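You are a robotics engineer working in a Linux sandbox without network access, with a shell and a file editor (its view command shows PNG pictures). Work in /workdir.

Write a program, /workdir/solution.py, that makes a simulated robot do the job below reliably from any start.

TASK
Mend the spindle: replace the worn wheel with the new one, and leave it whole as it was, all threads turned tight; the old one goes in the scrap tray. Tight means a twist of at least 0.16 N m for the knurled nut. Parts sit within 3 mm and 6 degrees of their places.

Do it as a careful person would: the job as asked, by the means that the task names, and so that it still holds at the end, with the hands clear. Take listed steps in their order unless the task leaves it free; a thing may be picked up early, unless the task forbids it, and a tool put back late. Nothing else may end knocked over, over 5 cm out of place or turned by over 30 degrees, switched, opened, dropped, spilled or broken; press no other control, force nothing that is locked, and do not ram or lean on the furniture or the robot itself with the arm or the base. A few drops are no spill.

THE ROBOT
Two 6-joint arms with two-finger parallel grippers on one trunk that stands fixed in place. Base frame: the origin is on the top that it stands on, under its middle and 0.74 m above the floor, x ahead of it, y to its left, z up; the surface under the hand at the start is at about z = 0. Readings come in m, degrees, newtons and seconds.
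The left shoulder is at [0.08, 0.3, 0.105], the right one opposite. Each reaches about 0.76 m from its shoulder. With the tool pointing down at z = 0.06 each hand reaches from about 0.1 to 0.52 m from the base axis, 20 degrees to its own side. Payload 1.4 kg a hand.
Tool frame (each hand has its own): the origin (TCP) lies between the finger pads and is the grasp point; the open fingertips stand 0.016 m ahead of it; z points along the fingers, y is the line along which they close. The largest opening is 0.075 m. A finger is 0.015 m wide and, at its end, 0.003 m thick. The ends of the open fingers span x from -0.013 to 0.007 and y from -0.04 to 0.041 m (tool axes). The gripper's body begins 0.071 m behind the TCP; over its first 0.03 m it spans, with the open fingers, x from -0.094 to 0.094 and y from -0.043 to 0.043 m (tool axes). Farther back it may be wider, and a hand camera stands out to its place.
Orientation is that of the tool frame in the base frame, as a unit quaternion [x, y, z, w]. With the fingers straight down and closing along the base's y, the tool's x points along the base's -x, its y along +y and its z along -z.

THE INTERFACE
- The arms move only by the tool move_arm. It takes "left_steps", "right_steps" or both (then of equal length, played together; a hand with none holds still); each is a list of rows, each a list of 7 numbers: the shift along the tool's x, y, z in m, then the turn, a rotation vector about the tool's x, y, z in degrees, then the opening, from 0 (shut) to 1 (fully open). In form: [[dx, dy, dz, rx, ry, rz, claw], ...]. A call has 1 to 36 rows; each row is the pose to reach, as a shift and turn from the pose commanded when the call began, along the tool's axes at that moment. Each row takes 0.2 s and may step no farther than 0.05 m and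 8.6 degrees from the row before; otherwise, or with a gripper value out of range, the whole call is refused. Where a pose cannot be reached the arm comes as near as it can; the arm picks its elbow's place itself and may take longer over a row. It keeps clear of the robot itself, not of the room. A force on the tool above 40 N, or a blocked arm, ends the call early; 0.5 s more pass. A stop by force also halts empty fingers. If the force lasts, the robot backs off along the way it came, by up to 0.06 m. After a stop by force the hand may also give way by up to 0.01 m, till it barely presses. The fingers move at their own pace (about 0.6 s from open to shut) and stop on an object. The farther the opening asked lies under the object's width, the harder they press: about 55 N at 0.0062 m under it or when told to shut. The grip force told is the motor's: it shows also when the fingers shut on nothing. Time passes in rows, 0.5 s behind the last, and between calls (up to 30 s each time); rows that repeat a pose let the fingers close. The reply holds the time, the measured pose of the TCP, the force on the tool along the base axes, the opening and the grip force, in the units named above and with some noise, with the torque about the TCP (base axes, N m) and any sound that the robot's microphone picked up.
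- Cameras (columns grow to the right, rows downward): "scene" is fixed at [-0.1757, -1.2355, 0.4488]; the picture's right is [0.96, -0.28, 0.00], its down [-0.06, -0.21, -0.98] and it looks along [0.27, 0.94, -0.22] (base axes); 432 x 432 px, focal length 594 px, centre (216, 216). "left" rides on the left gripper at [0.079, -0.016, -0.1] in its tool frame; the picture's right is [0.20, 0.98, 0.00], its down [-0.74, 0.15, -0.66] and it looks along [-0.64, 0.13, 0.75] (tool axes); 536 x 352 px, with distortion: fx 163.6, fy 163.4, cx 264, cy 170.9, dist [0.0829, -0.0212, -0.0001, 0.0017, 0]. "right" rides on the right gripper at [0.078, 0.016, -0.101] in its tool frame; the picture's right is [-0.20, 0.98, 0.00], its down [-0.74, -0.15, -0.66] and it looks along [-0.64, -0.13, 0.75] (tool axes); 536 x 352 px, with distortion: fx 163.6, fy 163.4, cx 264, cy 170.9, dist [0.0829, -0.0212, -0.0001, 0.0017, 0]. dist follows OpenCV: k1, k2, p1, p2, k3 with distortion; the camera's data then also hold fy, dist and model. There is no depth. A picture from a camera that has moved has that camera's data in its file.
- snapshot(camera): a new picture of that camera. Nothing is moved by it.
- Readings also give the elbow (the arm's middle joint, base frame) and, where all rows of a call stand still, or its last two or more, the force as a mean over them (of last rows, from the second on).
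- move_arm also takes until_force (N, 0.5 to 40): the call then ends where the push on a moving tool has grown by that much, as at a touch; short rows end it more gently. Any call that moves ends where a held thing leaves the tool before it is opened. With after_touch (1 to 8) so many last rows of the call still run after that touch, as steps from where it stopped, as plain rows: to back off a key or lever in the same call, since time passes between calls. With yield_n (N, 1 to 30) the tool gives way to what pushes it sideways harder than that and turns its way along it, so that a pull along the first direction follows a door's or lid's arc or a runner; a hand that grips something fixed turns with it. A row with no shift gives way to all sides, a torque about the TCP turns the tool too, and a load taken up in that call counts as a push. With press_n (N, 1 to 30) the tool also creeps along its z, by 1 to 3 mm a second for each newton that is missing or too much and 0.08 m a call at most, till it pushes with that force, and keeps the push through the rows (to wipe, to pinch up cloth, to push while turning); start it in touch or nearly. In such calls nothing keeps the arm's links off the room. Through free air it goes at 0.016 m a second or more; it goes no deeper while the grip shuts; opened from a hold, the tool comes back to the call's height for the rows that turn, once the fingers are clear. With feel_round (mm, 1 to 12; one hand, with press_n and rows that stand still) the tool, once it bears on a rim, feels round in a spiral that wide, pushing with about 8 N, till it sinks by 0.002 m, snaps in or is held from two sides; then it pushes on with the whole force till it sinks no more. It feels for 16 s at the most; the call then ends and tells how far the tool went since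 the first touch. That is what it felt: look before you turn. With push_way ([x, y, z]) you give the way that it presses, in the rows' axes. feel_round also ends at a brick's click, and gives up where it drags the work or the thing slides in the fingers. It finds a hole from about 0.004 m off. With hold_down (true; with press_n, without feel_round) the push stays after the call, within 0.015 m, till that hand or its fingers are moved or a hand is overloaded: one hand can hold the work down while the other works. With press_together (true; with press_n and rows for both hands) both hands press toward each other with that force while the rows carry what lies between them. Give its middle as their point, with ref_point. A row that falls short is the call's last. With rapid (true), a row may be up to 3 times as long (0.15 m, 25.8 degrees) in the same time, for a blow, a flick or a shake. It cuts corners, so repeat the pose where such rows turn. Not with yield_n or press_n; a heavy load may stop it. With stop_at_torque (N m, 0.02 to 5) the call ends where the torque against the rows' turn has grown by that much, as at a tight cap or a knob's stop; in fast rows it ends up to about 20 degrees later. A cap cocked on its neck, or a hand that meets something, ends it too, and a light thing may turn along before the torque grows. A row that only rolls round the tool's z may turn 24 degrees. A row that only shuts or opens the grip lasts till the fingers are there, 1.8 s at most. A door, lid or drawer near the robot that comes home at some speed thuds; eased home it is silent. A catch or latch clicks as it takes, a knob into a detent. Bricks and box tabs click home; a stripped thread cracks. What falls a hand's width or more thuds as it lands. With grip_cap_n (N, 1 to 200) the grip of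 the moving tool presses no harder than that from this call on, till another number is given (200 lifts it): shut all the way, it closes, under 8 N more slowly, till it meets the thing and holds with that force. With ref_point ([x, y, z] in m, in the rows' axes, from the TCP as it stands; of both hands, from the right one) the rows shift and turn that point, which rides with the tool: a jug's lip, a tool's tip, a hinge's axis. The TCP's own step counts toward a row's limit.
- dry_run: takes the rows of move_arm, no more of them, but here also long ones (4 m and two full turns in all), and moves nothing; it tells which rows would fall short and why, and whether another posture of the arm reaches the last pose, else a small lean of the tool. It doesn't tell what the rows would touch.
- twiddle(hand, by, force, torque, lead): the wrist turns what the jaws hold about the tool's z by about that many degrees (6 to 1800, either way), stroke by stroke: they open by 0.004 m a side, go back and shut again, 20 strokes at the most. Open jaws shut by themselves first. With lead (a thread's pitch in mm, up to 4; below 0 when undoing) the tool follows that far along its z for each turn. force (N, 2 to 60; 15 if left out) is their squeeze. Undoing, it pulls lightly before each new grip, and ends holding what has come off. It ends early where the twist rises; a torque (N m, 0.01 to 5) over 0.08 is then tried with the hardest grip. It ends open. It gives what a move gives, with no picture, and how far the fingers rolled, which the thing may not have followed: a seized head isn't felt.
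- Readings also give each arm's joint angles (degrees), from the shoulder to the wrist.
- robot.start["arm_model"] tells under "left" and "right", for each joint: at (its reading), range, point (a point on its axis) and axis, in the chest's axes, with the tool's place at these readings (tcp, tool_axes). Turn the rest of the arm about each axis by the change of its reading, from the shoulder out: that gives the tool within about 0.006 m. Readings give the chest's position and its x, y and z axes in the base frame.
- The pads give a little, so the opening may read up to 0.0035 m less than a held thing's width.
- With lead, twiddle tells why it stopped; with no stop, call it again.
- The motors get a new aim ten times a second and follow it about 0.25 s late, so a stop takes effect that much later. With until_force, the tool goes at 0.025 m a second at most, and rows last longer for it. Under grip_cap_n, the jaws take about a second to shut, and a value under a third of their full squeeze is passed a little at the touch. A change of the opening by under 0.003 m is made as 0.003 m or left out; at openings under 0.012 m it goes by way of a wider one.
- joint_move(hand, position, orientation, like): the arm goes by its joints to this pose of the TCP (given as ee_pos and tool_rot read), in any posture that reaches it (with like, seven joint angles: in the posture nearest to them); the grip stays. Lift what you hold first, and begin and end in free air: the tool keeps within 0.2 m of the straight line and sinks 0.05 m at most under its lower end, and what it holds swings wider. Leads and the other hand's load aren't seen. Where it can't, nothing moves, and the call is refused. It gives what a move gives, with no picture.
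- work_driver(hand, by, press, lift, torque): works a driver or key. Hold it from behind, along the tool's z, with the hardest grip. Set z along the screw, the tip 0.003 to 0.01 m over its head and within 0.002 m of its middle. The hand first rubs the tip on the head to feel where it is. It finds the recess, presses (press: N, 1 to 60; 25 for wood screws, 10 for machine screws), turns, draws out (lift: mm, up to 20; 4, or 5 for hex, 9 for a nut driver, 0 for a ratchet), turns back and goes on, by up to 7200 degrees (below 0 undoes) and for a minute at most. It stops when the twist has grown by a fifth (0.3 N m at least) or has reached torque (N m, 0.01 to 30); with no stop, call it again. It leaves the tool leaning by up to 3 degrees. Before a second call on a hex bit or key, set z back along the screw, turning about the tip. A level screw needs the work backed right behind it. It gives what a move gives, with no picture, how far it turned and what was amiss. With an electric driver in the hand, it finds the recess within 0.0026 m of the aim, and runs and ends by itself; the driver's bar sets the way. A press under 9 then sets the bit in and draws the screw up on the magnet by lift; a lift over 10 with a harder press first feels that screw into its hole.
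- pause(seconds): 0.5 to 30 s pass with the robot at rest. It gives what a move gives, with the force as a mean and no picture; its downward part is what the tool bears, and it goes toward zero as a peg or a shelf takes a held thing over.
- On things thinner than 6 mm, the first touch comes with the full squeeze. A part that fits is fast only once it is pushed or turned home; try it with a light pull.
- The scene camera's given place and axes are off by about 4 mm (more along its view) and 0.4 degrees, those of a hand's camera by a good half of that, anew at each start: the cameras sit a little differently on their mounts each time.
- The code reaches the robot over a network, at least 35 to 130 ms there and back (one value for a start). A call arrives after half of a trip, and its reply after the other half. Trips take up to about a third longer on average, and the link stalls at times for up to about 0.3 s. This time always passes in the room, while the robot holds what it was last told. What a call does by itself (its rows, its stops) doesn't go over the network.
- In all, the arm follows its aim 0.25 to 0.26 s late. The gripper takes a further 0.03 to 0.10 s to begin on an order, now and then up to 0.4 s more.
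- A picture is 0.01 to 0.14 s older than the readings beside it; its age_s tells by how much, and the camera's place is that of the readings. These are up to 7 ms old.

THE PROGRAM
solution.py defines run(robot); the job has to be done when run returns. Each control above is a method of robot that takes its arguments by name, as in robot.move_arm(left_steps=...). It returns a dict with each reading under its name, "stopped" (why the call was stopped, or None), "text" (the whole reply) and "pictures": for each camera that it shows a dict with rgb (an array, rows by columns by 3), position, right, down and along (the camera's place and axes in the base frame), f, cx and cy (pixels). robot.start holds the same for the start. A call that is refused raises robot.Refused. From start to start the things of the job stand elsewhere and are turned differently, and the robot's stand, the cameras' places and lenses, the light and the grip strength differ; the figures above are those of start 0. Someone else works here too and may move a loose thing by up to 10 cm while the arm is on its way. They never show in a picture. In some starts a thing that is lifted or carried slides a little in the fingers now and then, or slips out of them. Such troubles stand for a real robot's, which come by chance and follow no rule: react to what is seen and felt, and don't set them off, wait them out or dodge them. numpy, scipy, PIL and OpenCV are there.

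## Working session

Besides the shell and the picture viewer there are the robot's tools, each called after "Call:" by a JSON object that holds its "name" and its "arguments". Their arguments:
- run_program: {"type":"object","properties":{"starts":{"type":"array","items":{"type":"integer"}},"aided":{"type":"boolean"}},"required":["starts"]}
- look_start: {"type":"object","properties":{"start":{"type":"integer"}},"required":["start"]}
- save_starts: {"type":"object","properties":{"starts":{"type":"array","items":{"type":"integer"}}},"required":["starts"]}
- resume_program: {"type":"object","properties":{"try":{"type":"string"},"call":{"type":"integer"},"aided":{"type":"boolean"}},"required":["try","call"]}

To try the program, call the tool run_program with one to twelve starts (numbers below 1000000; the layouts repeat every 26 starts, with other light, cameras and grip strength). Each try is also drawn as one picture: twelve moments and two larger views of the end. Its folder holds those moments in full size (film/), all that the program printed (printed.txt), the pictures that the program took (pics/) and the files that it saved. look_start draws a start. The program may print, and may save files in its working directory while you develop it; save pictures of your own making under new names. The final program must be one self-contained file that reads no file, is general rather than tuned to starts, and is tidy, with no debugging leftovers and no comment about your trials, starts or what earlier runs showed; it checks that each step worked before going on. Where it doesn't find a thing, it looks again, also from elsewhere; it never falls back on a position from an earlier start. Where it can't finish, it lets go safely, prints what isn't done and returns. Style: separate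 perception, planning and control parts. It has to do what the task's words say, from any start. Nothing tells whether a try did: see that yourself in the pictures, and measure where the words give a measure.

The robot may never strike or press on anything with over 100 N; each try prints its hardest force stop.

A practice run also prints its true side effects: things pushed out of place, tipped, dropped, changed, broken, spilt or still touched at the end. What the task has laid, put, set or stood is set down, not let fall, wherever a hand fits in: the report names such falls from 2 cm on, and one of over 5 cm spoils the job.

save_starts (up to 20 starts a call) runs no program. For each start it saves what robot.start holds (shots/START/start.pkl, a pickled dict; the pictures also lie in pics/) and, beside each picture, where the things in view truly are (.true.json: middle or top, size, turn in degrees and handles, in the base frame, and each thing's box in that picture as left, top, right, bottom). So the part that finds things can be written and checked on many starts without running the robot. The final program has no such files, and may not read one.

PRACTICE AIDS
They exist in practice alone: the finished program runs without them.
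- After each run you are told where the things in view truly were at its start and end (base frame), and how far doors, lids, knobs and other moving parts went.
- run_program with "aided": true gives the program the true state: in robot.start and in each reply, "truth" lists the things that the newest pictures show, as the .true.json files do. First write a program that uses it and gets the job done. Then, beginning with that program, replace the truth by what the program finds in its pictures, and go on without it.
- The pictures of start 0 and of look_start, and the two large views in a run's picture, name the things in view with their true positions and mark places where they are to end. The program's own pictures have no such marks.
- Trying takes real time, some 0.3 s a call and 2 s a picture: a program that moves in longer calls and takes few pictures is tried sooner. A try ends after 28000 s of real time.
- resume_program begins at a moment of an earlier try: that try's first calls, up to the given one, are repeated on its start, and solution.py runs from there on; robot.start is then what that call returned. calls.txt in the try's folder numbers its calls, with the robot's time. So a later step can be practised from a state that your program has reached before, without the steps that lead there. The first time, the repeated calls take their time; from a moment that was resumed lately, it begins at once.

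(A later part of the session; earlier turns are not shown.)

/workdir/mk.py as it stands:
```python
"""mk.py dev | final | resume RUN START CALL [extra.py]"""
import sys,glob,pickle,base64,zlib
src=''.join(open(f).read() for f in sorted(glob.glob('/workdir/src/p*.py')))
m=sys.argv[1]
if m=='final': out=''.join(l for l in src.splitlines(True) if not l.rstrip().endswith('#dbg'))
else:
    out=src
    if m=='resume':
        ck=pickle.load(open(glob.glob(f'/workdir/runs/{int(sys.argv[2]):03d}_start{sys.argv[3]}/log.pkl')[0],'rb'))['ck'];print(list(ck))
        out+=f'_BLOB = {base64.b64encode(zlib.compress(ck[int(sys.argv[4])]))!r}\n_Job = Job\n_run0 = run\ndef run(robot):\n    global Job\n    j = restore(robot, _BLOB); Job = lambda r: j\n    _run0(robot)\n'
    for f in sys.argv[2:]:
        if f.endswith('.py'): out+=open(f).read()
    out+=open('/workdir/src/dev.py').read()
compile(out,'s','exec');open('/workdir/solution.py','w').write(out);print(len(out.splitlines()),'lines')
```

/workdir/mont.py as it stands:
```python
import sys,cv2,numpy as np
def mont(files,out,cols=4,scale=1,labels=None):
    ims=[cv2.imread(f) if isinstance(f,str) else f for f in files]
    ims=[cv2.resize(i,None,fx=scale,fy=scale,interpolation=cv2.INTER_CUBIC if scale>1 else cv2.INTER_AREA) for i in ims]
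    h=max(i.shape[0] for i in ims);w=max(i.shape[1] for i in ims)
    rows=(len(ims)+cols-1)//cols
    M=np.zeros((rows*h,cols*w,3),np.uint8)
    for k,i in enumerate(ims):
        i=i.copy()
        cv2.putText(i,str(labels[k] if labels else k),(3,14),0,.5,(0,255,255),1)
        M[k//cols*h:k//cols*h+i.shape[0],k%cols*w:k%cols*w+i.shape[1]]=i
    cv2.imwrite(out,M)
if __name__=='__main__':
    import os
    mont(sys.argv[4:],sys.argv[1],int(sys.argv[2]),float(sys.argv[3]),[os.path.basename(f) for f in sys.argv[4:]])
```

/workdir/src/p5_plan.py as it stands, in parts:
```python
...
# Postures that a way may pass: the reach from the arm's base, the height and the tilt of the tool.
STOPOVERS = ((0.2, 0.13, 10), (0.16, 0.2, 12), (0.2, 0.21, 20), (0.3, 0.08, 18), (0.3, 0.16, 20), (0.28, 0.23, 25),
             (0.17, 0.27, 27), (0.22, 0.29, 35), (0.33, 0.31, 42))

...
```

```bash
cd /workdir && cat src/p6_hand.py src/p7_lookout.py
```

```text
# ======================================================================================
# Control
# ======================================================================================


class Trouble(Exception):
    """A step did not work out."""


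class Hand:
    """One arm with its gripper and camera.

    The arm's base and joints are not quite where the robot tells. `told` is the arm in the robot's terms, as are
    `read` and `aim`; `arm`, `now` and all targets are true, as far as the camera has shown.
    """

    def __init__(self, robot, side, bench):
        self.robot, self.side, self.bench = robot, side, bench
        self.told = Arm(robot.start["arm_model"][side], robot.start["chest position"])
        self.arm = copy(self.told)
        self.reply = robot.start
        self.aim = self.read
        self.offset = self.usual_offset = np.zeros(6)
        self.bearings, self.barred = [], []
        self.opening = FULL_OPENING
        self.mount = inverse(self.read) @ Picture(robot.start["pictures"][side]).given
        self.part = self.held = self.other = None

    @property
    def read(self):
        return pose(self.reply[self.side + "_ee_pos"],
                    Rotation.from_quat(self.reply[self.side + "_tool_rot"]).as_matrix())

    @property
    def width(self):
        return self.reply[self.side + "_width"]

    @property
    def twist(self):
        """The torque on the tool about the upright, in N m."""
        return self.reply[self.side + "_wrist_torque"][2]

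    @property
    def joints(self):
        return self.told.joints(self.read) + self.offset

    @property
    def now(self):
        return self.arm.tool(self.joints)

    @property
    def load(self):
        """The pose of the held part."""
        return self.now @ self.held

    @property
    def outward(self):
        return np.sign(self.arm.base[1])

    @property
    def at_rest(self):
        return self.arm.posture(45 * self.outward, 0.2, 0.23, 20)

    def solve(self, tool):
        joints = self.arm.joints(tool)
        if joints is None:
            raise Trouble(f"a pose is out of the {self.side} arm's reach")
        return joints

    def look(self):
        picture = Picture(self.robot.snapshot(camera=self.side)["pictures"][self.side])
        return hand_view(picture, self.now, self.mount, self.width)

    def recalibrate(self):
        """Place the arm's base and joints so that they agree with all its bearings on the spindle."""
        frame, offsets = calibrate(self.told, self.bearings)
        change = self.bench.spindle @ inverse(frame)
        self.arm.base = apply(change, self.told.base)
        self.offset = self.usual_offset = np.array([yaw_of(change), *offsets])

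    def anchor(self, seen):
        """Take over where the camera sees the spindle now; this holds until the arm travels."""
        readings, tool = self.told.joints(self.read), inverse(self.mount @ seen)
        self.bearings.append((readings, tool))
        self.recalibrate()
        self.offset = self.solve(self.bench.spindle @ tool) - readings

    def slack(self, joints):
        return -99.0 if joints is None else self.arm.slack(joints - self.offset)

    def tool_balls(self, opening=None, loaded=False):
        balls = gripper_balls(opening or max(self.opening, self.width), self.mount[:3, 3])
        if not loaded or self.part is None:
            return balls
        load = part_balls(self.part)
        return np.vstack([balls, np.column_stack([apply(self.held, load[:, :3]), load[:, 3]])])

    def clearance(self, joints, on_tool, skip=(), floor=0.0):
        """For rows of joint angles: the smallest gap between this arm and anything else, the other arm resting."""
        tool, links = self.arm.balls(joints, on_tool)
        other = np.concatenate(self.other.arm.balls(self.other.at_rest, self.other.tool_balls()), axis=1)[0]
        balls = np.concatenate([tool, links[:, :9]], axis=1)
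        points = balls[..., :3]
        gaps = np.min([self.bench.distance(points, skip), from_balls(points, other) - 0.02, points[..., 2] - floor], 0)
        # The arm's own shape is well known, so a gap to it counts fourfold.
        own = 4 * (from_balls(tool[..., :3], links[:, 5:]) - tool[..., 3] - 0.012)
        return np.minimum((gaps - balls[..., 3]).min(1), own.min(1))

    def send(self, aims, **options):
        """Move through poses in the robot's terms. False if it stopped short."""
        for first in range(0, len(aims), 36):
            ways = [inverse(self.aim) @ aim for aim in aims[first:first + 36]]
            rows = [[*way[:3, 3].tolist(), *turn_of(way).tolist(), float(self.opening / FULL_OPENING)] for way in ways]
            self.reply = self.robot.move_arm(**{self.side + "_steps": rows}, **options)
            self.aim = aims[first:first + 36][-1]
            distance, angle = apart(self.aim, self.read)
            if self.reply["stopped"] or "out of reach" in self.reply["text"] or distance > 0.03 or angle > 8:
                note("STOP", self.side, self.reply["stopped"], round(distance, 4), round(angle, 1))  #dbg
                self.aim = self.read
                return False
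        return True

    def follow(self, path, rest=0, **options):
        """Move through true joint angles, then stand for `rest` rows. False if it stopped short."""
        path = np.clip(np.array(path) - self.offset, self.arm.low + 0.7, self.arm.high - 0.7)
        aims = [self.aim]
        for aim in self.told.chain(path)[0]:
            aims += between(aims[-1], aim, 0.048, 8.4)
        arrived = self.send(aims[1:] + aims[-1:] * rest, **options)
        if self.part is not None and self.width < self.part.width / 3:
            name, self.part = self.part.name, None
            raise Trouble(f"the {name} slipped out of the fingers")
        return arrived

    def move(self, target, speed=0.06, rest=1, **options):
        """Move straight to a pose."""
        return self.follow([self.solve(step) for step in between(self.now, target, speed * 0.2, 6)], rest, **options)

    def creep(self, target):
        """Make a short move, aiming beyond the pose by as much as the joints' friction holds back."""
        goal = self.solve(target)
        lead = self.told.joints(self.aim) - self.told.joints(self.read)
        miss = goal - self.joints
        lead = np.where((lead * miss < 0) & (np.abs(miss) > 0.04), 0.1 * np.sign(miss), lead)
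        self.follow([goal + np.clip(lead + 0.3 * np.clip(miss, -0.3, 0.3), -1, 1)], rest=1)

    def settle(self, target):
        for _ in range(4):
            distance, angle = apart(target, self.now)
            if distance < 0.0007 and angle < 0.8:
                return
            self.creep(target)

    def travel(self, target):
        """Go to a pose or to joint angles by a way that keeps clear of everything."""
        self.offset = self.usual_offset
        goal = self.solve(target) if np.ndim(target) == 2 else target
        for _ in range(3):
            if np.abs(goal - self.joints).max() < 1.5:
                return
            route = plan_route(self, goal)
            if route is None:
                raise Trouble(f"the {self.side} arm finds no free way")
            if self.follow(self.paced(np.concatenate([joint_steps(a, b, 0.5) for a, b in zip(route, route[1:])])), 1):
                return
        raise Trouble(f"the {self.side} arm was stopped on its way")

    def paced(self, path):
        """Thin a dense path out to one entry a row, easing in and out."""
        tools = self.arm.chain(path)[0]
        turns = Rotation.from_matrix(tools[:, :3, :3])
        steps = np.maximum(np.linalg.norm(np.diff(tools[:, :3, 3], axis=0), axis=1) / 0.03,
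                           np.degrees((turns[:-1].inv() * turns[1:]).magnitude()) / 7)
        rows = np.concatenate([[0], np.cumsum(steps)])
        speeds = np.array([0.3, 0.7] + [1] * max(0, int(np.ceil(rows[-1])) - 2) + [0.7, 0.3])
        return path[np.minimum(np.searchsorted(rows, np.cumsum(speeds) / speeds.sum() * rows[-1]), len(path) - 1)]

    def rest(self):
        self.travel(self.at_rest)

    def set_opening(self, opening, **options):
        self.opening = opening
        self.send([self.aim], **options)

    def grip(self, part, force=200):
        """Shut the fingers on a part; open them again if they are not on it."""
        self.set_opening(0.0, grip_cap_n=force)
        if not -0.004 < self.width - part.width < 0.002:
            note("grip width", self.width)  #dbg
            self.set_opening(max(part.gap, min(self.width + 0.006, FULL_OPENING)))
            raise Trouble(f"the fingers missed the {part.name}")

    def touch_down(self, target):
        """Lower the held part, from just over the tool's pose `target`, until it stands."""
        self.move(raised(target, 0.008))
        for height in np.arange(0.004, -0.02, -0.003):
            if not self.follow([self.solve(raised(target, height))]):
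                break
            if self.read[2, 3] - self.aim[2, 3] > 0.0045:
                note("  down", round(height, 3), fmt(self.load), self.reply[self.side + "_wrist_force"])  #dbg
                self.follow([self.solve(raised(target, height + 0.003))])
                return
        raise Trouble(f"the {self.part.name} did not come to stand")

    def let_go(self):
        part, self.part = self.part, None
        self.set_opening(part.gap)


class Lookout:
    """Takes the pictures and keeps the bench up to date with them."""

    # Postures for looking round: the heading toward the other arm, the reach, the height and the tilt.
    POSTS = ((-45, 0.2, 0.23, 20), (0, 0.2, 0.23, 20), (30, 0.17, 0.205, 14), (75, 0.18, 0.24, 22),
             (55, 0.2, 0.3, 36))
    MORE_POSTS = ((-85, 0.18, 0.24, 22), (-25, 0.17, 0.205, 14), (60, 0.17, 0.205, 14), (110, 0.18, 0.24, 22))

    def __init__(self, robot, hands, bench):
        self.robot, self.hands, self.bench = robot, hands, bench

    def tour(self, hand, posts):
        """Bring the hand to each of the postures that it can get to."""
        hand.other.rest()
        for azimuth, *posture in posts:
            try:
                hand.travel(hand.arm.posture(-azimuth * hand.outward, *posture))
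            except Trouble:
                continue
            yield hand

    def survey(self):
        """Find the things of the job, and calibrate the cameras and the arms on the way."""
        bench, shots, frames = self.bench, [], []
        for hand in self.hands:
            hand.move(pose(hand.now[:3, 3] * [1, 1, 0] + [-0.02, 0, 0.22], tool_axes(hand.joints[0], 25)), 0.15)
        for posts in (self.POSTS, self.MORE_POSTS):
            for hand in self.hands:
                own = [(hand.look().picture, hand.told.joints(hand.read)) for _ in self.tour(hand, posts)]
                shots += [(hand, *shot) for shot in own]
                hand.mount = find_mount([picture for picture, _ in own], hand.mount)
                hand.bearings = find_bearings(own, hand.told, hand.mount)
                if hand.bearings:
                    frames.append(calibrate(hand.told, hand.bearings)[0])
                    note("survey", hand.side, hand.mount[:3, 3], len(hand.bearings), fmt(frames[-1]))  #dbg
            if frames:
                break
        else:
            raise Trouble("the spindle was not found")
        middle = np.mean(frames, axis=0)
        bench.spindle = standing(middle[:3, 3], yaw_of(middle))
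        for hand in self.hands:
            if hand.bearings:
                hand.recalibrate()
                note("  arm", hand.arm.base, hand.offset.round(1))  #dbg
        views = [hand_view(picture, hand.arm.tool(readings + hand.offset), hand.mount, FULL_OPENING)
                 for hand, picture, readings in shots]
        bench.leaflets = find_leaflets(views, bench.spindle)
        bench.bare = np.any([bare_table(view) for view in views], axis=0)
        note("spindle", fmt(bench.spindle), tru("guard"), "leaflets", [fmt(l) for l in bench.leaflets], tru("leaflet"))  #dbg
        views.append(self.scene_view())
        for thing in (TRAY, NEW_WHEEL):
            if not self.find(thing, views):
                self.seek(thing)

    def scene_view(self):
        picture = Picture(self.robot.snapshot(camera="scene")["pictures"]["scene"])
        return View(picture, picture.given)

    def find(self, thing, views, region=None):
        """Enter where the views show a loose thing. False if they don't."""
        bench = self.bench
        region = around(bench.spindle[:3, 3], WORK_RADIUS) if region is None else region
        views = [view.behind(bench.things(thing)) for view in views]
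        found = [sighting for view in views for sighting in search(view, thing, region)]
        if found:
            bench.loose[thing.name] = (thing, max(found, key=merit).place)
        note("  find", thing.name, [(fmt(s.place), round(s.support, 2), s.count) for s in sorted(found, key=merit)[::-1][:2]], tru(thing.name))  #dbg
        return bool(found)

    def seek(self, thing):
        """Look round for a thing whose place isn't known."""
        for hand in self.hands:
            for _ in self.tour(hand, sorted(self.POSTS + self.MORE_POSTS)):
                if self.find(thing, [self.look(hand)]):
                    return
        if not self.find(thing, [self.scene_view()]):
            raise Trouble(f"the {thing.name} was not found")

    def look(self, hand):
        """Take a picture; note how the held part sits, and which loose things have been moved."""
        view = hand.look()
        if hand.part is not None:
            seen = find_in_hand(view, hand.part, inverse(hand.mount) @ hand.held)
            if seen is not None:
                hand.held = hand.mount @ seen
            view = view.behind([(hand.part.solids, hand.load)])
        for thing, place in list(self.bench.loose.values()):
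            if is_gone(view.behind(self.bench.things(thing)), thing, place):
                self.find(thing, [view], around(place[:3, 3], 0.16))
        return view

    def look_at_spindle(self, hand, without=None):
        """Take a picture and correct the hand's pose by where the spindle shows."""
        stack = [(part, height) for part, height in self.bench.stack.values() if part is not without]
        for _ in range(2):
            view = self.look(hand)
            hidden = view.behind([(without.solids, self.bench.place_of(without))] if without else [])
            seen = find_spindle_again(hidden, self.bench.spindle, stack, hand.now)
            if seen is not None:
                was = hand.now  #dbg
                hand.anchor(seen)
                note("  fix", ((hand.now - was)[:3, 3] * 1e3).round(1), turn_of(hand.now @ inverse(was)).round(1), *(("load", fmt(inverse(self.bench.spindle) @ hand.load), "held", fmt(hand.held), tru(hand.part.name)) if hand.part else ()))  #dbg
                return View(view.picture, hand.now @ hand.mount, view.screens)
        raise Trouble("the spindle could not be made out")

    def look_at(self, hand, thing):
        """The place of a loose thing that should be near the hand. It is forgotten if it doesn't show."""
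        bench, view = self.bench, self.look(hand)
        place = bench.place_of(thing)
        guess = standing(place[:3, 3], yaw_of(place), floor_at(bench, place) if thing is not TRAY else 0.0)
        sighting = sight(view.behind(bench.things(thing)), thing, guess, 0.006)
        note("  look at", thing.name, fmt(sighting.place), round(sighting.support, 2), sighting.count, tru(thing.name))  #dbg
        if convincing(sighting, thing):
            bench.loose[thing.name] = (thing, sighting.place)
        elif not self.find(thing, [view], around(place[:3, 3], 0.16)):
            bench.forget(thing)
            raise Trouble(f"the {thing.name} is not where it was")
        return bench.place_of(thing)

    def height_on_spindle(self, hand, part):
        """How high the foot of a part that should be on the spindle is. It is forgotten if it doesn't show."""
        view = self.look_at_spindle(hand, without=part)
        for heights in ([self.bench.stack[part.name][1]], np.arange(part.seat, part.entry + 0.005, 0.005)):
            place = find_on_spindle(view, part, self.bench.spindle, heights)
            if place is not None:
                self.bench.stack[part.name] = (part, max(place[2, 3], part.seat))
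                return self.bench.stack[part.name][1]
        self.bench.forget(part)
        raise Trouble(f"the {part.name} is not on the spindle")
```

```bash
cd /workdir && cat src/p8_job.py; cat dl.py
```

```text
class Job:
    """The steps of the repair."""

    STEPS = ((GUARD, "table"), (NUT, "table"), (FLANGE, "table"), (WORN_WHEEL, "tray"),
             (NEW_WHEEL, "spindle"), (FLANGE, "spindle"), (NUT, "spindle"), (GUARD, "spindle"))
    NUT_FREE = NUT.seat + THREAD_LENGTH
    TIGHT = 0.3

    def __init__(self, robot):
        self.bench = Bench()
        left, right = self.hands = [Hand(robot, side, self.bench) for side in ("left", "right")]
        left.other, right.other = right, left
        self.bench.arms = [left.arm, right.arm]
        self.lookout = Lookout(robot, self.hands, self.bench)
        self.hand = right
        self.to_do = list(self.STEPS)

    def mend(self):
        self.lookout.survey()
        while self.to_do:
            checkpoint(self)  #dbg
            self.bring(*self.to_do[0])
            del self.to_do[0]

    def bring(self, part, goal):
        for attempts_left in reversed(range(6)):
            try:
                note("STEP", part.name, goal)  #dbg
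                if self.hand.part is None:
                    self.take(part, goal)
                {"table": self.park, "tray": self.scrap, "spindle": self.mount}[goal]()
                return
            except Trouble as trouble:
                if not attempts_left:
                    raise
                print(f"Trying again: {trouble}.")
                note("TROUBLE", trouble)  #dbg
                self.back_off()

    def back_off(self):
        """Bring the hand straight up out of the work."""
        hand = self.hand
        if hand.part is None and hand.opening == 0:
            hand.set_opening(hand.width + 0.012)
        lowest = hand.now[2, 3] - 0.02 if hand.part is None else hand.load[2, 3]
        at_spindle = np.linalg.norm((hand.now - self.bench.spindle)[:2, 3]) < 0.05
        lift = (CLEAR if at_spindle else TRAY_HOVER) - lowest
        if lift > 0:
            hand.move(raised(hand.now, lift), 0.04)

    def take(self, part, goal):
        """Take a part off the spindle or up from where it lies."""
        bench = self.bench
        for thing in (TRAY, part) if goal == "tray" else (part,):
            if bench.place_of(thing) is None:
                self.lookout.seek(thing)
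        on_spindle = part.name in bench.stack
        tool = self.reach(part, goal)
        hand, place = self.hand, bench.place_of(part)
        if part is NUT and on_spindle:
            self.unscrew()
            hand.held = inverse(grasp_on(NUT, 0, NUT.tilts[0]))
        else:
            hand.settle(tool)
            hand.grip(part)
            yaw = yaw_of(place) if part is GUARD else yaw_of(tool) + 180
            hand.held = inverse(tool) @ standing(place[:3, 3], yaw, place[2, 3])
        hand.part = part
        bench.forget(part)
        hand.move(raised(hand.now, (CLEAR if on_spindle else place[2, 3] + HOVER) - hand.load[2, 3]), 0.04)
        self.lookout.look(hand)
        note("  took", hand.side, hand.width, fmt(hand.held), tru(part.name))  #dbg

    def reach(self, part, goal):
        """Bring the open fingers round a part; gives the tool's pose for the grip."""
        def shift():
            if part.name in self.bench.stack:
                self.lookout.look_at_spindle(hand)
                return np.zeros(3)
            return (self.lookout.look_at(hand, part) - place)[:3, 3]

        for _ in range(3):
            place, plan = self.bench.place_of(part), plan_grasp(self.hands, self.bench, part, goal)
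            if plan is None:
                raise Trouble(f"no hand gets at the {part.name}")
            hand, tool = plan
            self.hand = hand
            hand.other.rest()
            hand.opening = part.gap
            hand.travel(raised(tool, max(HOVER, CLEAR + 0.02 - tool[2, 3] if part.name in self.bench.stack else 0)))
            moved = shift()
            if np.linalg.norm(moved) > 0.006:
                continue
            if not hand.move(pose(moved) @ tool):
                hand.barred.append(hand.solve(tool))
                break
            moved = shift()
            if np.linalg.norm(moved) < 0.012:
                return pose(moved) @ tool
            self.back_off()
        raise Trouble(f"the fingers did not get round the {part.name}")

    def park(self):
        hand = self.hand
        for _ in range(3):
            spot = plan_landing(hand, parking_spots(hand, self.bench, hand.part), HOVER)
            if spot is None:
                break
            hand.travel(raised(spot, HOVER) @ inverse(hand.held))
            taken = covered_table(self.lookout.look(hand), around(spot[:3, 3], hand.part.radius + 0.012))
            note("  park", fmt(spot), taken.sum())  #dbg
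            if taken.sum() < 4:
                return self.set_down(spot, HOVER)
            self.bench.bare &= ~taken
        raise Trouble(f"there is no free spot for the {hand.part.name}")

    def scrap(self):
        hand, bench = self.hand, self.bench
        for _ in range(3):
            if bench.place_of(TRAY) is None:
                self.lookout.seek(TRAY)
                hand.other.rest()
            tray = bench.place_of(TRAY)
            spot = plan_landing(hand, tray_spots(tray), TRAY_HOVER, skip=[TRAY.name])
            if spot is None:
                break
            hand.travel(raised(spot, TRAY_HOVER) @ inverse(hand.held))
            moved = (self.lookout.look_at(hand, TRAY) - tray)[:3, 3]
            if np.linalg.norm(moved) < 0.025:
                if not lies_in_tray(bench, self.set_down(pose(moved) @ spot, TRAY_HOVER)):
                    raise Trouble("the worn wheel is not in the tray")
                return
        self.park()
        raise Trouble("this hand does not get to the tray")

    def set_down(self, spot, rise):
        """Stand the held part on a spot; gives where it is seen afterwards."""
        hand, part = self.hand, self.hand.part
        hand.touch_down(spot @ inverse(hand.held))
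        self.bench.loose[part.name] = (part, standing(hand.load[:3, 3], yaw_of(hand.load), spot[2, 3]))
        hand.let_go()
        hand.move(raised(hand.now, rise))
        return self.lookout.look_at(hand, part)

    def mount(self):
        """Put the held part on its seat on the spindle."""
        hand, part = self.hand, self.hand.part
        seat = plan_landing(hand, [raised(self.bench.spindle, part.seat)], CLEAR - part.seat, part is not GUARD)
        if seat is None or not self.thread_on(raised(seat, -part.seat)):
            self.back_off()
            self.park()
            raise Trouble(f"the {part.name} did not go on the spindle")
        self.bench.stack[part.name] = (part, hand.load[2, 3])
        if part is NUT:
            self.screw_down()
        else:
            hand.let_go()
        hand.move(raised(hand.now, max(0.025, CLEAR + 0.015 - hand.now[2, 3])))
        if self.lookout.height_on_spindle(hand, part) > part.seat + 0.002:
            raise Trouble(f"the {part.name} is not down on its seat")
        self.bench.stack[part.name] = (part, part.seat)

    def thread_on(self, axis):
        """Lead the held part down over the shaft or the pins as far as it slides. False if it won't go."""
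        hand, part = self.hand, self.hand.part
        bottom = self.NUT_FREE if part is NUT else part.seat

        def tool_at(height, aside=(0, 0)):
            return axis @ pose((*aside, height)) @ inverse(hand.held)

        hand.travel(tool_at(CLEAR + 0.004))
        self.lookout.look_at_spindle(hand)
        for aside in ((0, 0), (0.002, 0), (-0.002, 0), (0, 0.002), (0, -0.002)):
            hand.move(tool_at(part.entry + 0.012, aside), 0.04)
            for height in (0.008, 0.005, 0.004, 0.003, 0.003):
                self.lookout.look_at_spindle(hand)
                miss = inverse(axis) @ hand.load
                if height < 0.005 and np.linalg.norm(miss[:2, 3] - aside) < 0.0008 and apart(miss, pose())[1] < 1.2:
                    break
                hand.creep(tool_at(part.entry + height, aside))
            for depth in (0.0, 0.004, 0.007):
                hand.creep(tool_at(part.entry - depth, aside))
                note("  in", depth, fmt(inverse(axis) @ hand.load), hand.reply[hand.side + "_wrist_force"])  #dbg
            if hand.load[2, 3] < part.entry - 0.004:
                break
            self.lookout.look_at_spindle(hand)  #dbg
        else:
            return False
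        for push in (0.004, 0.006, 0.01):
            hand.move(tool_at(bottom - push), 0.025)
            note("  push", push, fmt(inverse(axis) @ hand.load), hand.reply[hand.side + "_wrist_force"])  #dbg
            self.lookout.look_at_spindle(hand)
            if hand.load[2, 3] < bottom + 0.0025:
                hand.move(tool_at(hand.load[2, 3] - 0.002), rest=0)
                return True
        return False

    def swing(self, yaw, height, step=7.5, **options):
        """Turn the hand about the shaft, as for a nut with its foot at that height. False if it stopped short."""
        hand, grasp = self.hand, grasp_on(NUT, 0, NUT.tilts[0])
        turned = wrap(yaw - 180 - yaw_of(hand.now))
        yaws = np.linspace(yaw - turned, yaw, int(abs(turned) / step) + 2)[1:]
        return hand.follow([hand.solve(standing(self.bench.spindle[:3, 3], y, height) @ grasp) for y in yaws], **options)

    def stroke_ends(self):
        yaws = stroke_yaws(self.hand, self.bench)
        if len(yaws) < 5:
            raise Trouble("there is no room to turn the nut")
        return yaws[0], yaws[-1], (yaws[-1] - yaws[0]) / 360 * PITCH

    def unscrew(self):
        """Undo the nut stroke by stroke, until it comes up at a light pull."""
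        hand, (low, high, lead) = self.hand, self.stroke_ends()
        height = self.bench.stack[NUT.name][1]
        for stroke in range(int(2 * THREAD_LENGTH / lead)):
            self.swing(low, height, rest=1)
            if stroke % 4 == 0:
                height = self.lookout.height_on_spindle(hand, NUT)
            hand.grip(NUT)
            height = min(height + lead, self.NUT_FREE)
            self.swing(high, height)
            if height > self.NUT_FREE - 0.0013:
                before = hand.now[2, 3]
                self.swing(high, height + 0.008, rest=1)
                note("  pull", stroke, round(hand.now[2, 3] - before, 4))  #dbg
                if hand.now[2, 3] - before > 0.0045:
                    return
                self.swing(high, height)
            hand.set_opening(NUT.gap)
        raise Trouble("the nut did not come off")

    def screw_down(self):
        """Run the held nut down its thread and turn it tight."""
        hand, (low, high, lead) = self.hand, self.stroke_ends()
        hand.part, height = None, self.NUT_FREE
        for stroke in range(int(2 * THREAD_LENGTH / lead)):
            press = 0.003 if height > self.NUT_FREE - 0.002 else 0.0
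            ran_free = self.swing(low, height - lead - press, stop_at_torque=0.2)
            note("  stroke", stroke, ran_free, round(height, 4), hand.width, hand.reply[hand.side + "_wrist_force"], hand.reply[hand.side + "_wrist_torque"])  #dbg
            hand.set_opening(NUT.gap)
            height = max(height - lead, NUT.seat)
            self.swing(high, height, rest=1)
            if stroke % 3 == 0 or not ran_free:
                height = self.lookout.height_on_spindle(hand, NUT)
            if not ran_free and height < NUT.seat + 0.002 and self.tighten(height):
                return
            hand.grip(NUT, 15)
        raise Trouble("the nut did not get tight")

    def tighten(self, height):
        """Turn the nut on in small steps until it resists enough. False if it keeps turning."""
        hand = self.hand
        start, idle = yaw_of(hand.now) + 180, hand.twist
        hand.grip(NUT)
        for turned in np.arange(0, 45, 1.0):
            self.swing(start - turned, height)
            note("  tighten", turned, round(wrap(start - 180 - yaw_of(hand.now)), 1), idle, hand.reply[hand.side + "_wrist_force"], hand.reply[hand.side + "_wrist_torque"])  #dbg
            if hand.twist > self.TIGHT:
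                hand.set_opening(NUT.gap)
                return True
        return False

    def withdraw(self):
        """Put down what is still held and take the hands out of the way."""
        steps = [self.back_off, self.park] if self.hand.part is not None else []
        steps += [self.back_off] if self.bench.spindle is not None else []
        for step in steps + [self.hand.rest, self.hand.other.rest]:
            try:
                step()
            except (Trouble, self.hand.robot.Refused) as trouble:
                print(f"While withdrawing: {trouble}.")


def run(robot):
    job = Job(robot)
    try:
        job.mend()
        print("The new wheel is on, the nut is tight, the guard is back and the worn wheel lies in the scrap tray.")
    except (Trouble, robot.Refused) as trouble:
        print(f"Stopped: {trouble}.")
        print("Not done: " + ", ".join(f"{part.name} to the {goal}" for part, goal in job.to_do) + ".")
    job.withdraw()
"""offline helpers for new-format logs"""
import numpy as np, cv2, pickle, glob, time, sys
from mont import mont
from dv import big, dots, start, truth
np.set_printoptions(precision=4, suppress=True, linewidth=200)
for f in sorted(glob.glob('/workdir/src/p*.py')): exec(open(f).read())
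def log(n, s): return pickle.load(open(f'/workdir/runs/{n:03d}_start{s}/log.pkl','rb'))
def frames(L):
    st={};out={}
    for e in L['log']:
        st.update({k:v for k,v in e['r'].items() if k not in('pictures','truth')})
        for c,p in e['r'].get('pictures',{}).items(): out[e['n'],c]=dict(p=p,c=c,w=st.get(c+'_width'),st=dict(st),truth={t['name']:t for t in e['r'].get('truth',[])})
    return out
def deser(ss):
    out=[]
    for n,d in ss:
        o=globals()[n].__new__(globals()[n]);o.__dict__.update(d);out.append(o)
    return out
def overlay(p,items,s=3):
    im=big(p,s);P=Picture(p)
    for solids,seen,screens in items:
        E=outline(P,solids,seen,screens) if isinstance(solids,list) else solids
        if not len(E.points): continue
        sc=EdgeScan(P,E,seen,np.zeros(3),7);o,b=sc.nearest_edges(.8);ok=(b>.3)&(abs(o)<.8);c=E.colours!=''
        dots(im,sc.pixels[ok&c],s,(0,255,0));dots(im,sc.pixels[~ok&c],s,(0,0,255));dots(im,sc.pixels[~c],s,(255,255,0),0)
    return im
def fmt(T): return f"{(T[:3,3]*1e3).round(1)} z{np.degrees(T[:2,2]).round(1)} yaw {heading(T[:3,0]):.1f}"
def crop(im,uv,s,half):
    x,y=int(uv[0]*s),int(uv[1]*s);pad=cv2.copyMakeBorder(im,half,half,half,half,0)
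    x=min(max(x,0),im.shape[1]);y=min(max(y,0),im.shape[0])
    return pad[y:y+2*half,x:x+2*half]
VERB=[0]
def note(*a):
    if VERB[0]: print(*a)
def tru(n): return ''
def turn_onto(a, b):
    axis = np.cross(a, b)
    return unit(axis) * np.degrees(np.arctan2(np.linalg.norm(axis), a @ b))
```

```bash
cd /workdir && sed -i 's/(0.16, 0.2, 12)/(0.16, 0.2, 14)/; s/(0.17, 0.27, 27)/(0.17, 0.27, 31)/' src/p5_plan.py && python3 mk.py dev && ls runs && ls runs/007_start1 && cat t9.py
```

```text
1759 lines
003_start1
004_start1
005_start1
006_start0
006_start16
006_start25
006_start7
007_start1
007_start13
007_start20
007_start6
calls.txt
film
film.png
log.pkl
notes.txt
pics
printed.txt
solution.py
from dl import *
import builtins
import os;VERB[0]=int(os.environ.get("V",0))
class FR:
    def __init__(s,st): s.start=st;s.r=dict(st);s.rows=0
    def move_arm(s,**k):
        for h in('left','right'):
            if h+'_steps' in k:
                r=k[h+'_steps'][-1];s.rows+=len(k[h+'_steps']);T=pose(s.r[h+'_ee_pos'],Rotation.from_quat(s.r[h+'_tool_rot']).as_matrix())@pose(r[:3],turn(r[3:6]))
                s.r={**s.r,h+'_ee_pos':T[:3,3],h+'_tool_rot':Rotation.from_matrix(T[:3,:3]).as_quat(),h+'_width':r[6]*.075,'stopped':None,'text':''}
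        return s.r
def setup(s):
    T=truth(s);r=FR(start(s));b=Bench();hs=[Hand(r,x,b) for x in('left','right')];hs[0].other,hs[1].other=hs[1],hs[0];b.arms=[h.arm for h in hs]
    tp=lambda n,d=90:standing(T[n]['centre'],T[n]['yaw']+d)
    b.spindle=tp('wheel guard');b.leaflets=[tp('leaflet')@pose([-.0965,0,0])];b.loose={'tray':(TRAY,tp('scrap tray',0)),'new wheel':(NEW_WHEEL,tp('new wheel'))}
    b.bare=(b.distance(TABLE+.002*EZ)>.005)&(TABLE[...,0]>.06)
    for h in hs: h.move(pose(h.now[:3,3]*[1,1,0]+[-.02,0,.22],tool_axes(h.joints[0],25)))
    for h in hs: h.rest()
    return r,b,hs
if __name__=='__main__':
  for s in map(int,sys.argv[1:]):
    r,b,hs=setup(s);o=[];t0=time.time()
    for part,goal in((GUARD,'table'),(NUT,'table'),(FLANGE,'table'),(WORN_WHEEL,'tray'),(NEW_WHEEL,'spindle'),(FLANGE,'spindle'),(NUT,'spindle'),(GUARD,'spindle')):
      try:
        p=plan_grasp(hs,b,part,goal)
        if p is None: o.append(part.name+' NO GRASP');break
        h,tool=p;h.other.rest();pl=b.place_of(part);rise=max(CLEAR-pl[2,3],HOVER) if part.name in b.stack else HOVER
        h.opening=part.gap;h.travel(raised(tool,rise));g=h.clearance([h.solve(tool)],h.tool_balls(),[part.name],-.03)[0]
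        txt=f"{part.name[:2]} {h.side[0]} t{180-lean(tool):.0f} r{h.solve(tool)[5]:.0f} g{g*1e3:.0f}"
        if part is NUT: txt+=f' n{len(stroke_yaws(h,b))}'
        h.part=part;h.set_opening(part.width);h.held=inverse(tool)@(pl if part is GUARD else standing(pl[:3,3],heading(tool[:3,2]),pl[2,3]));b.forget(part)
        rise={'table':HOVER,'tray':TRAY_HOVER,'spindle':CLEAR-part.seat}[goal]
        L=plan_landing(h,{'table':lambda:parking_spots(h,b,part),'tray':lambda:tray_spots(b.place_of(TRAY)),'spindle':lambda:[raised(b.spindle,part.seat)]}[goal](),rise,not(part is GUARD and goal=='spindle'),['tray'] if goal=='tray' else [])
        if L is None: o.append(txt+' NO LANDING');h.part=None;break
        h.travel(raised(L,rise)@inverse(h.held));txt+=f">r{h.joints[5]:.0f}"+(f" {L[0,3]:.2f},{L[1,3]:.2f}" if goal=='table' else '')
        if goal=='spindle': b.stack[part.name]=(part,part.seat)
        else: b.loose[part.name]=(part,L)
        h.part=None;h.set_opening(part.gap);o.append(txt)
      except Trouble as e: o.append(part.name+' TROUBLE '+str(e));h.part=None;break
    for h in hs: h.rest()
    print(s,' | '.join(o),r.rows,f'{time.time()-t0:.0f}s',flush=True)
```

Call:
{"name": "run_program", "arguments": {"starts": [1,3,13,20], "aided": true}}

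```text
start 1: the program ran to its end; ended at 91 s after 52 calls; force stops 0; side effects: ws guard is still touched; picture: runs/008_start1/film.png
truly, at the start (base frame, m): new wheel middle [0.294, -0.287, 0.016], turned -103.0 degrees; wheel flange middle [0.2, -0.07, 0.113], turned -90.0 degrees; wheel guard middle [0.2, -0.07, 0.117], turned -90.0 degrees; worn wheel middle [0.2, -0.07, 0.09], turned -90.0 degrees; scrap top [0.197, 0.185, 0.004], turned -101.0 degrees; scrap tray middle [0.197, 0.185, 0.015], turned -101.0 degrees; leaflet middle [0.419, -0.002, 0.133], turned -90.0 degrees; die spring middle [0.245, -0.665, 0.015], turned -90.0 degrees; guide pillar middle [0.099, -0.595, 0.053], turned -90.0 degrees; die bush middle [0.18, -0.65, 0.011], turned -90.0 degrees
truly, at the end (base frame, m): new wheel middle [0.294, -0.287, 0.016], turned -103.0 degrees; wheel flange middle [0.2, -0.07, 0.113], turned -90.0 degrees; wheel guard middle [0.201, -0.439, 0.18], turned 167.0 degrees; knurled nut middle [0.2, -0.07, 0.127], turned -90.0 degrees; worn wheel middle [0.2, -0.07, 0.09], turned -90.0 degrees; guide pillar middle [0.099, -0.595, 0.053], turned -90.0 degrees; guide pillar middle [0.051, -0.595, 0.053], turned -90.0 degrees; punch middle [0.099, -0.64, 0.034], turned -90.0 degrees; die bush middle [0.18, -0.65, 0.011], turned -90.0 degrees; punch middle [0.051, -0.64, 0.034], turned -90.0 degrees; die spring middle [0.245, -0.665, 0.015], turned -90.0 degrees; scrap tray middle [0.197, 0.185, 0.015], turned -101.0 degrees; white tool block middle [0.075, -0.67, 0.013], turned -90.0 degrees
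Trying again: there is no free spot for the guard.
Trying again: there is no free spot for the guard.
Trying again: there is no free spot for the guard.
Trying again: there is no free spot for the guard.
Trying again: there is no free spot for the guard.
Stopped: there is no free spot for the guard.
Not done: guard to the table, nut to the table, flange to the table, worn wheel to the tray, new wheel to the spindle, flange to the spindle, nut to the spindle, guard to the spindle.
While withdrawing: there is no free spot for the guard.

start 3: the program ran to its end; ended at 97 s after 54 calls; force stops 0; side effects: ws guard is still touched; picture: runs/008_start3/film.png
truly, at the start (base frame, m): new wheel middle [0.234, -0.323, 0.016], turned 156.0 degrees; wheel flange middle [0.2, -0.17, 0.113], turned -90.0 degrees; wheel guard middle [0.2, -0.17, 0.117], turned -90.0 degrees; knurled nut middle [0.2, -0.17, 0.127], turned -90.0 degrees; worn wheel middle [0.2, -0.17, 0.09], turned -90.0 degrees; scrap top [0.122, 0.056, 0.004], turned -92.0 degrees; leaflet middle [0.487, -0.186, 0.133], turned -101.0 degrees; lid knob middle [0.15, 0.42, 0.01], turned -90.0 degrees; tumbler lid middle [0.22, 0.565, 0.011], turned -90.0 degrees; scrap tray middle [0.122, 0.056, 0.015], turned -92.0 degrees; spring board middle [0.035, 0.525, 0.01], turned -90.0 degrees
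truly, at the end (base frame, m): new wheel middle [0.234, -0.323, 0.016], turned 156.0 degrees; wheel flange middle [0.2, -0.17, 0.113], turned -90.0 degrees; wheel guard middle [0.184, -0.437, 0.18], turned -174.0 degrees; knurled nut middle [0.2, -0.17, 0.127], turned -90.0 degrees; worn wheel middle [0.2, -0.17, 0.09], turned -90.0 degrees; lid knob middle [0.15, 0.42, 0.01], turned -90.0 degrees; spring board middle [0.035, 0.525, 0.01], turned -90.0 degrees; guide pillar middle [0.099, -0.695, 0.053], turned -90.0 degrees; guide pillar middle [0.051, -0.695, 0.053], turned -90.0 degrees; die bush middle [0.18, -0.75, 0.011], turned -90.0 degrees; punch middle [0.051, -0.74, 0.034], turned -90.0 degrees; die spring middle [0.245, -0.765, 0.015], turned -90.0 degrees; white tool block middle [0.075, -0.77, 0.013], turned -90.0 degrees; leaflet middle [0.487, -0.186, 0.133], turned -101.0 degrees; scrap tray middle [0.122, 0.056, 0.015], turned -92.0 degrees
Trying again: there is no free spot for the guard.
Trying again: there is no free spot for the guard.
Trying again: there is no free spot for the guard.
Trying again: there is no free spot for the guard.
Trying again: there is no free spot for the guard.
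Stopped: there is no free spot for the guard.
Not done: guard to the table, nut to the table, flange to the table, worn wheel to the tray, new wheel to the spindle, flange to the spindle, nut to the spindle, guard to the spindle.
While withdrawing: there is no free spot for the guard.

start 13: the program ran to its end; ended at 531 s after 289 calls; force stops 0; side effects: none; picture: runs/008_start13/film.png
truly, at the start (base frame, m): new wheel middle [0.249, -0.339, 0.016], turned -159.0 degrees; wheel flange middle [0.2, -0.17, 0.113], turned -90.0 degrees; wheel guard middle [0.2, -0.17, 0.117], turned -90.0 degrees; worn wheel middle [0.2, -0.17, 0.09], turned -90.0 degrees; scrap top [0.176, 0.129, 0.004], turned -78.0 degrees; leaflet middle [0.484, -0.078, 0.133], turned -88.0 degrees; lid knob middle [0.15, 0.42, 0.01], turned -90.0 degrees; scrap tray middle [0.176, 0.129, 0.015], turned -78.0 degrees; tumbler lid middle [0.22, 0.565, 0.011], turned -90.0 degrees
truly, at the end (base frame, m): new wheel middle [0.249, -0.339, 0.016], turned -159.0 degrees; wheel flange middle [0.25, -0.458, 0.007], turned -168.0 degrees; wheel guard middle [0.117, -0.582, 0.053], turned 154.0 degrees; knurled nut middle [0.362, -0.383, 0.007], turned -93.0 degrees; worn wheel middle [0.175, 0.131, 0.02], turned -55.0 degrees; scrap top [0.176, 0.129, 0.004], turned -78.0 degrees; lid knob middle [0.15, 0.42, 0.01], turned -90.0 degrees; guide pillar middle [0.099, -0.695, 0.053], turned -90.0 degrees; guide pillar middle [0.051, -0.695, 0.053], turned -90.0 degrees; punch middle [0.099, -0.74, 0.034], turned -90.0 degrees; die bush middle [0.18, -0.75, 0.011], turned -90.0 degrees; punch middle [0.051, -0.74, 0.034], turned -90.0 degrees; scrap tray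 middle [0.176, 0.129, 0.015], turned -78.0 degrees; die spring middle [0.245, -0.765, 0.015], turned -90.0 degrees; white tool block middle [0.075, -0.77, 0.013], turned -90.0 degrees
Trying again: the worn wheel is not where it was.
Trying again: the worn wheel is not where it was.
Trying again: the worn wheel is not where it was.
Trying again: the worn wheel is not where it was.
Trying again: the worn wheel is not where it was.
Stopped: the worn wheel is not where it was.
Not done: worn wheel to the tray, new wheel to the spindle, flange to the spindle, nut to the spindle, guard to the spindle.

start 20: the program ran to its end; ended at 96 s after 57 calls; force stops 0; side effects: ws guard is still touched; picture: runs/008_start20/film.png
truly, at the start (base frame, m): new wheel middle [0.212, -0.169, 0.016], turned 125.0 degrees; wheel flange middle [0.2, -0.02, 0.113], turned -90.0 degrees; wheel guard middle [0.2, -0.02, 0.117], turned -90.0 degrees; knurled nut middle [0.2, -0.02, 0.127], turned -90.0 degrees; worn wheel middle [0.2, -0.02, 0.09], turned -90.0 degrees; scrap tray middle [0.194, 0.172, 0.015], turned -112.0 degrees; leaflet middle [0.472, 0.097, 0.133], turned -76.0 degrees; die spring middle [0.245, -0.615, 0.015], turned -90.0 degrees; die bush middle [0.18, -0.6, 0.011], turned -90.0 degrees; guide pillar middle [0.099, -0.545, 0.053], turned -90.0 degrees; punch middle [0.099, -0.59, 0.034], turned -90.0 degrees; guide pillar middle [0.051, -0.545, 0.053], turned -90.0 degrees; tumbler lid middle [0.22, 0.715, 0.011], turned -90.0 degrees
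truly, at the end (base frame, m): new wheel middle [0.212, -0.169, 0.016], turned 125.0 degrees; wheel flange middle [0.2, -0.02, 0.113], turned -90.0 degrees; wheel guard middle [0.193, -0.44, 0.175], turned 162.0 degrees; knurled nut middle [0.2, -0.02, 0.127], turned -90.0 degrees; worn wheel middle [0.2, -0.02, 0.09], turned -90.0 degrees; scrap top [0.194, 0.172, 0.004], turned -112.0 degrees; guide pillar middle [0.099, -0.545, 0.053], turned -90.0 degrees; guide pillar middle [0.051, -0.545, 0.053], turned -90.0 degrees; punch middle [0.099, -0.59, 0.034], turned -90.0 degrees; die bush middle [0.18, -0.6, 0.011], turned -90.0 degrees; punch middle [0.051, -0.59, 0.034], turned -90.0 degrees; die spring middle [0.245, -0.615, 0.015], turned -90.0 degrees; white tool block middle [0.075, -0.62, 0.013], turned -90.0 degrees; scrap tray middle [0.194, 0.172, 0.015], turned -112.0 degrees
Trying again: there is no free spot for the guard.
Trying again: there is no free spot for the guard.
Trying again: there is no free spot for the guard.
Trying again: there is no free spot for the guard.
Trying again: there is no free spot for the guard.
Stopped: there is no free spot for the guard.
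Not done: guard to the table, nut to the table, flange to the table, worn wheel to the tray, new wheel to the spindle, flange to the spindle, nut to the spindle, guard to the spindle.
While withdrawing: there is no free spot for the guard.
```

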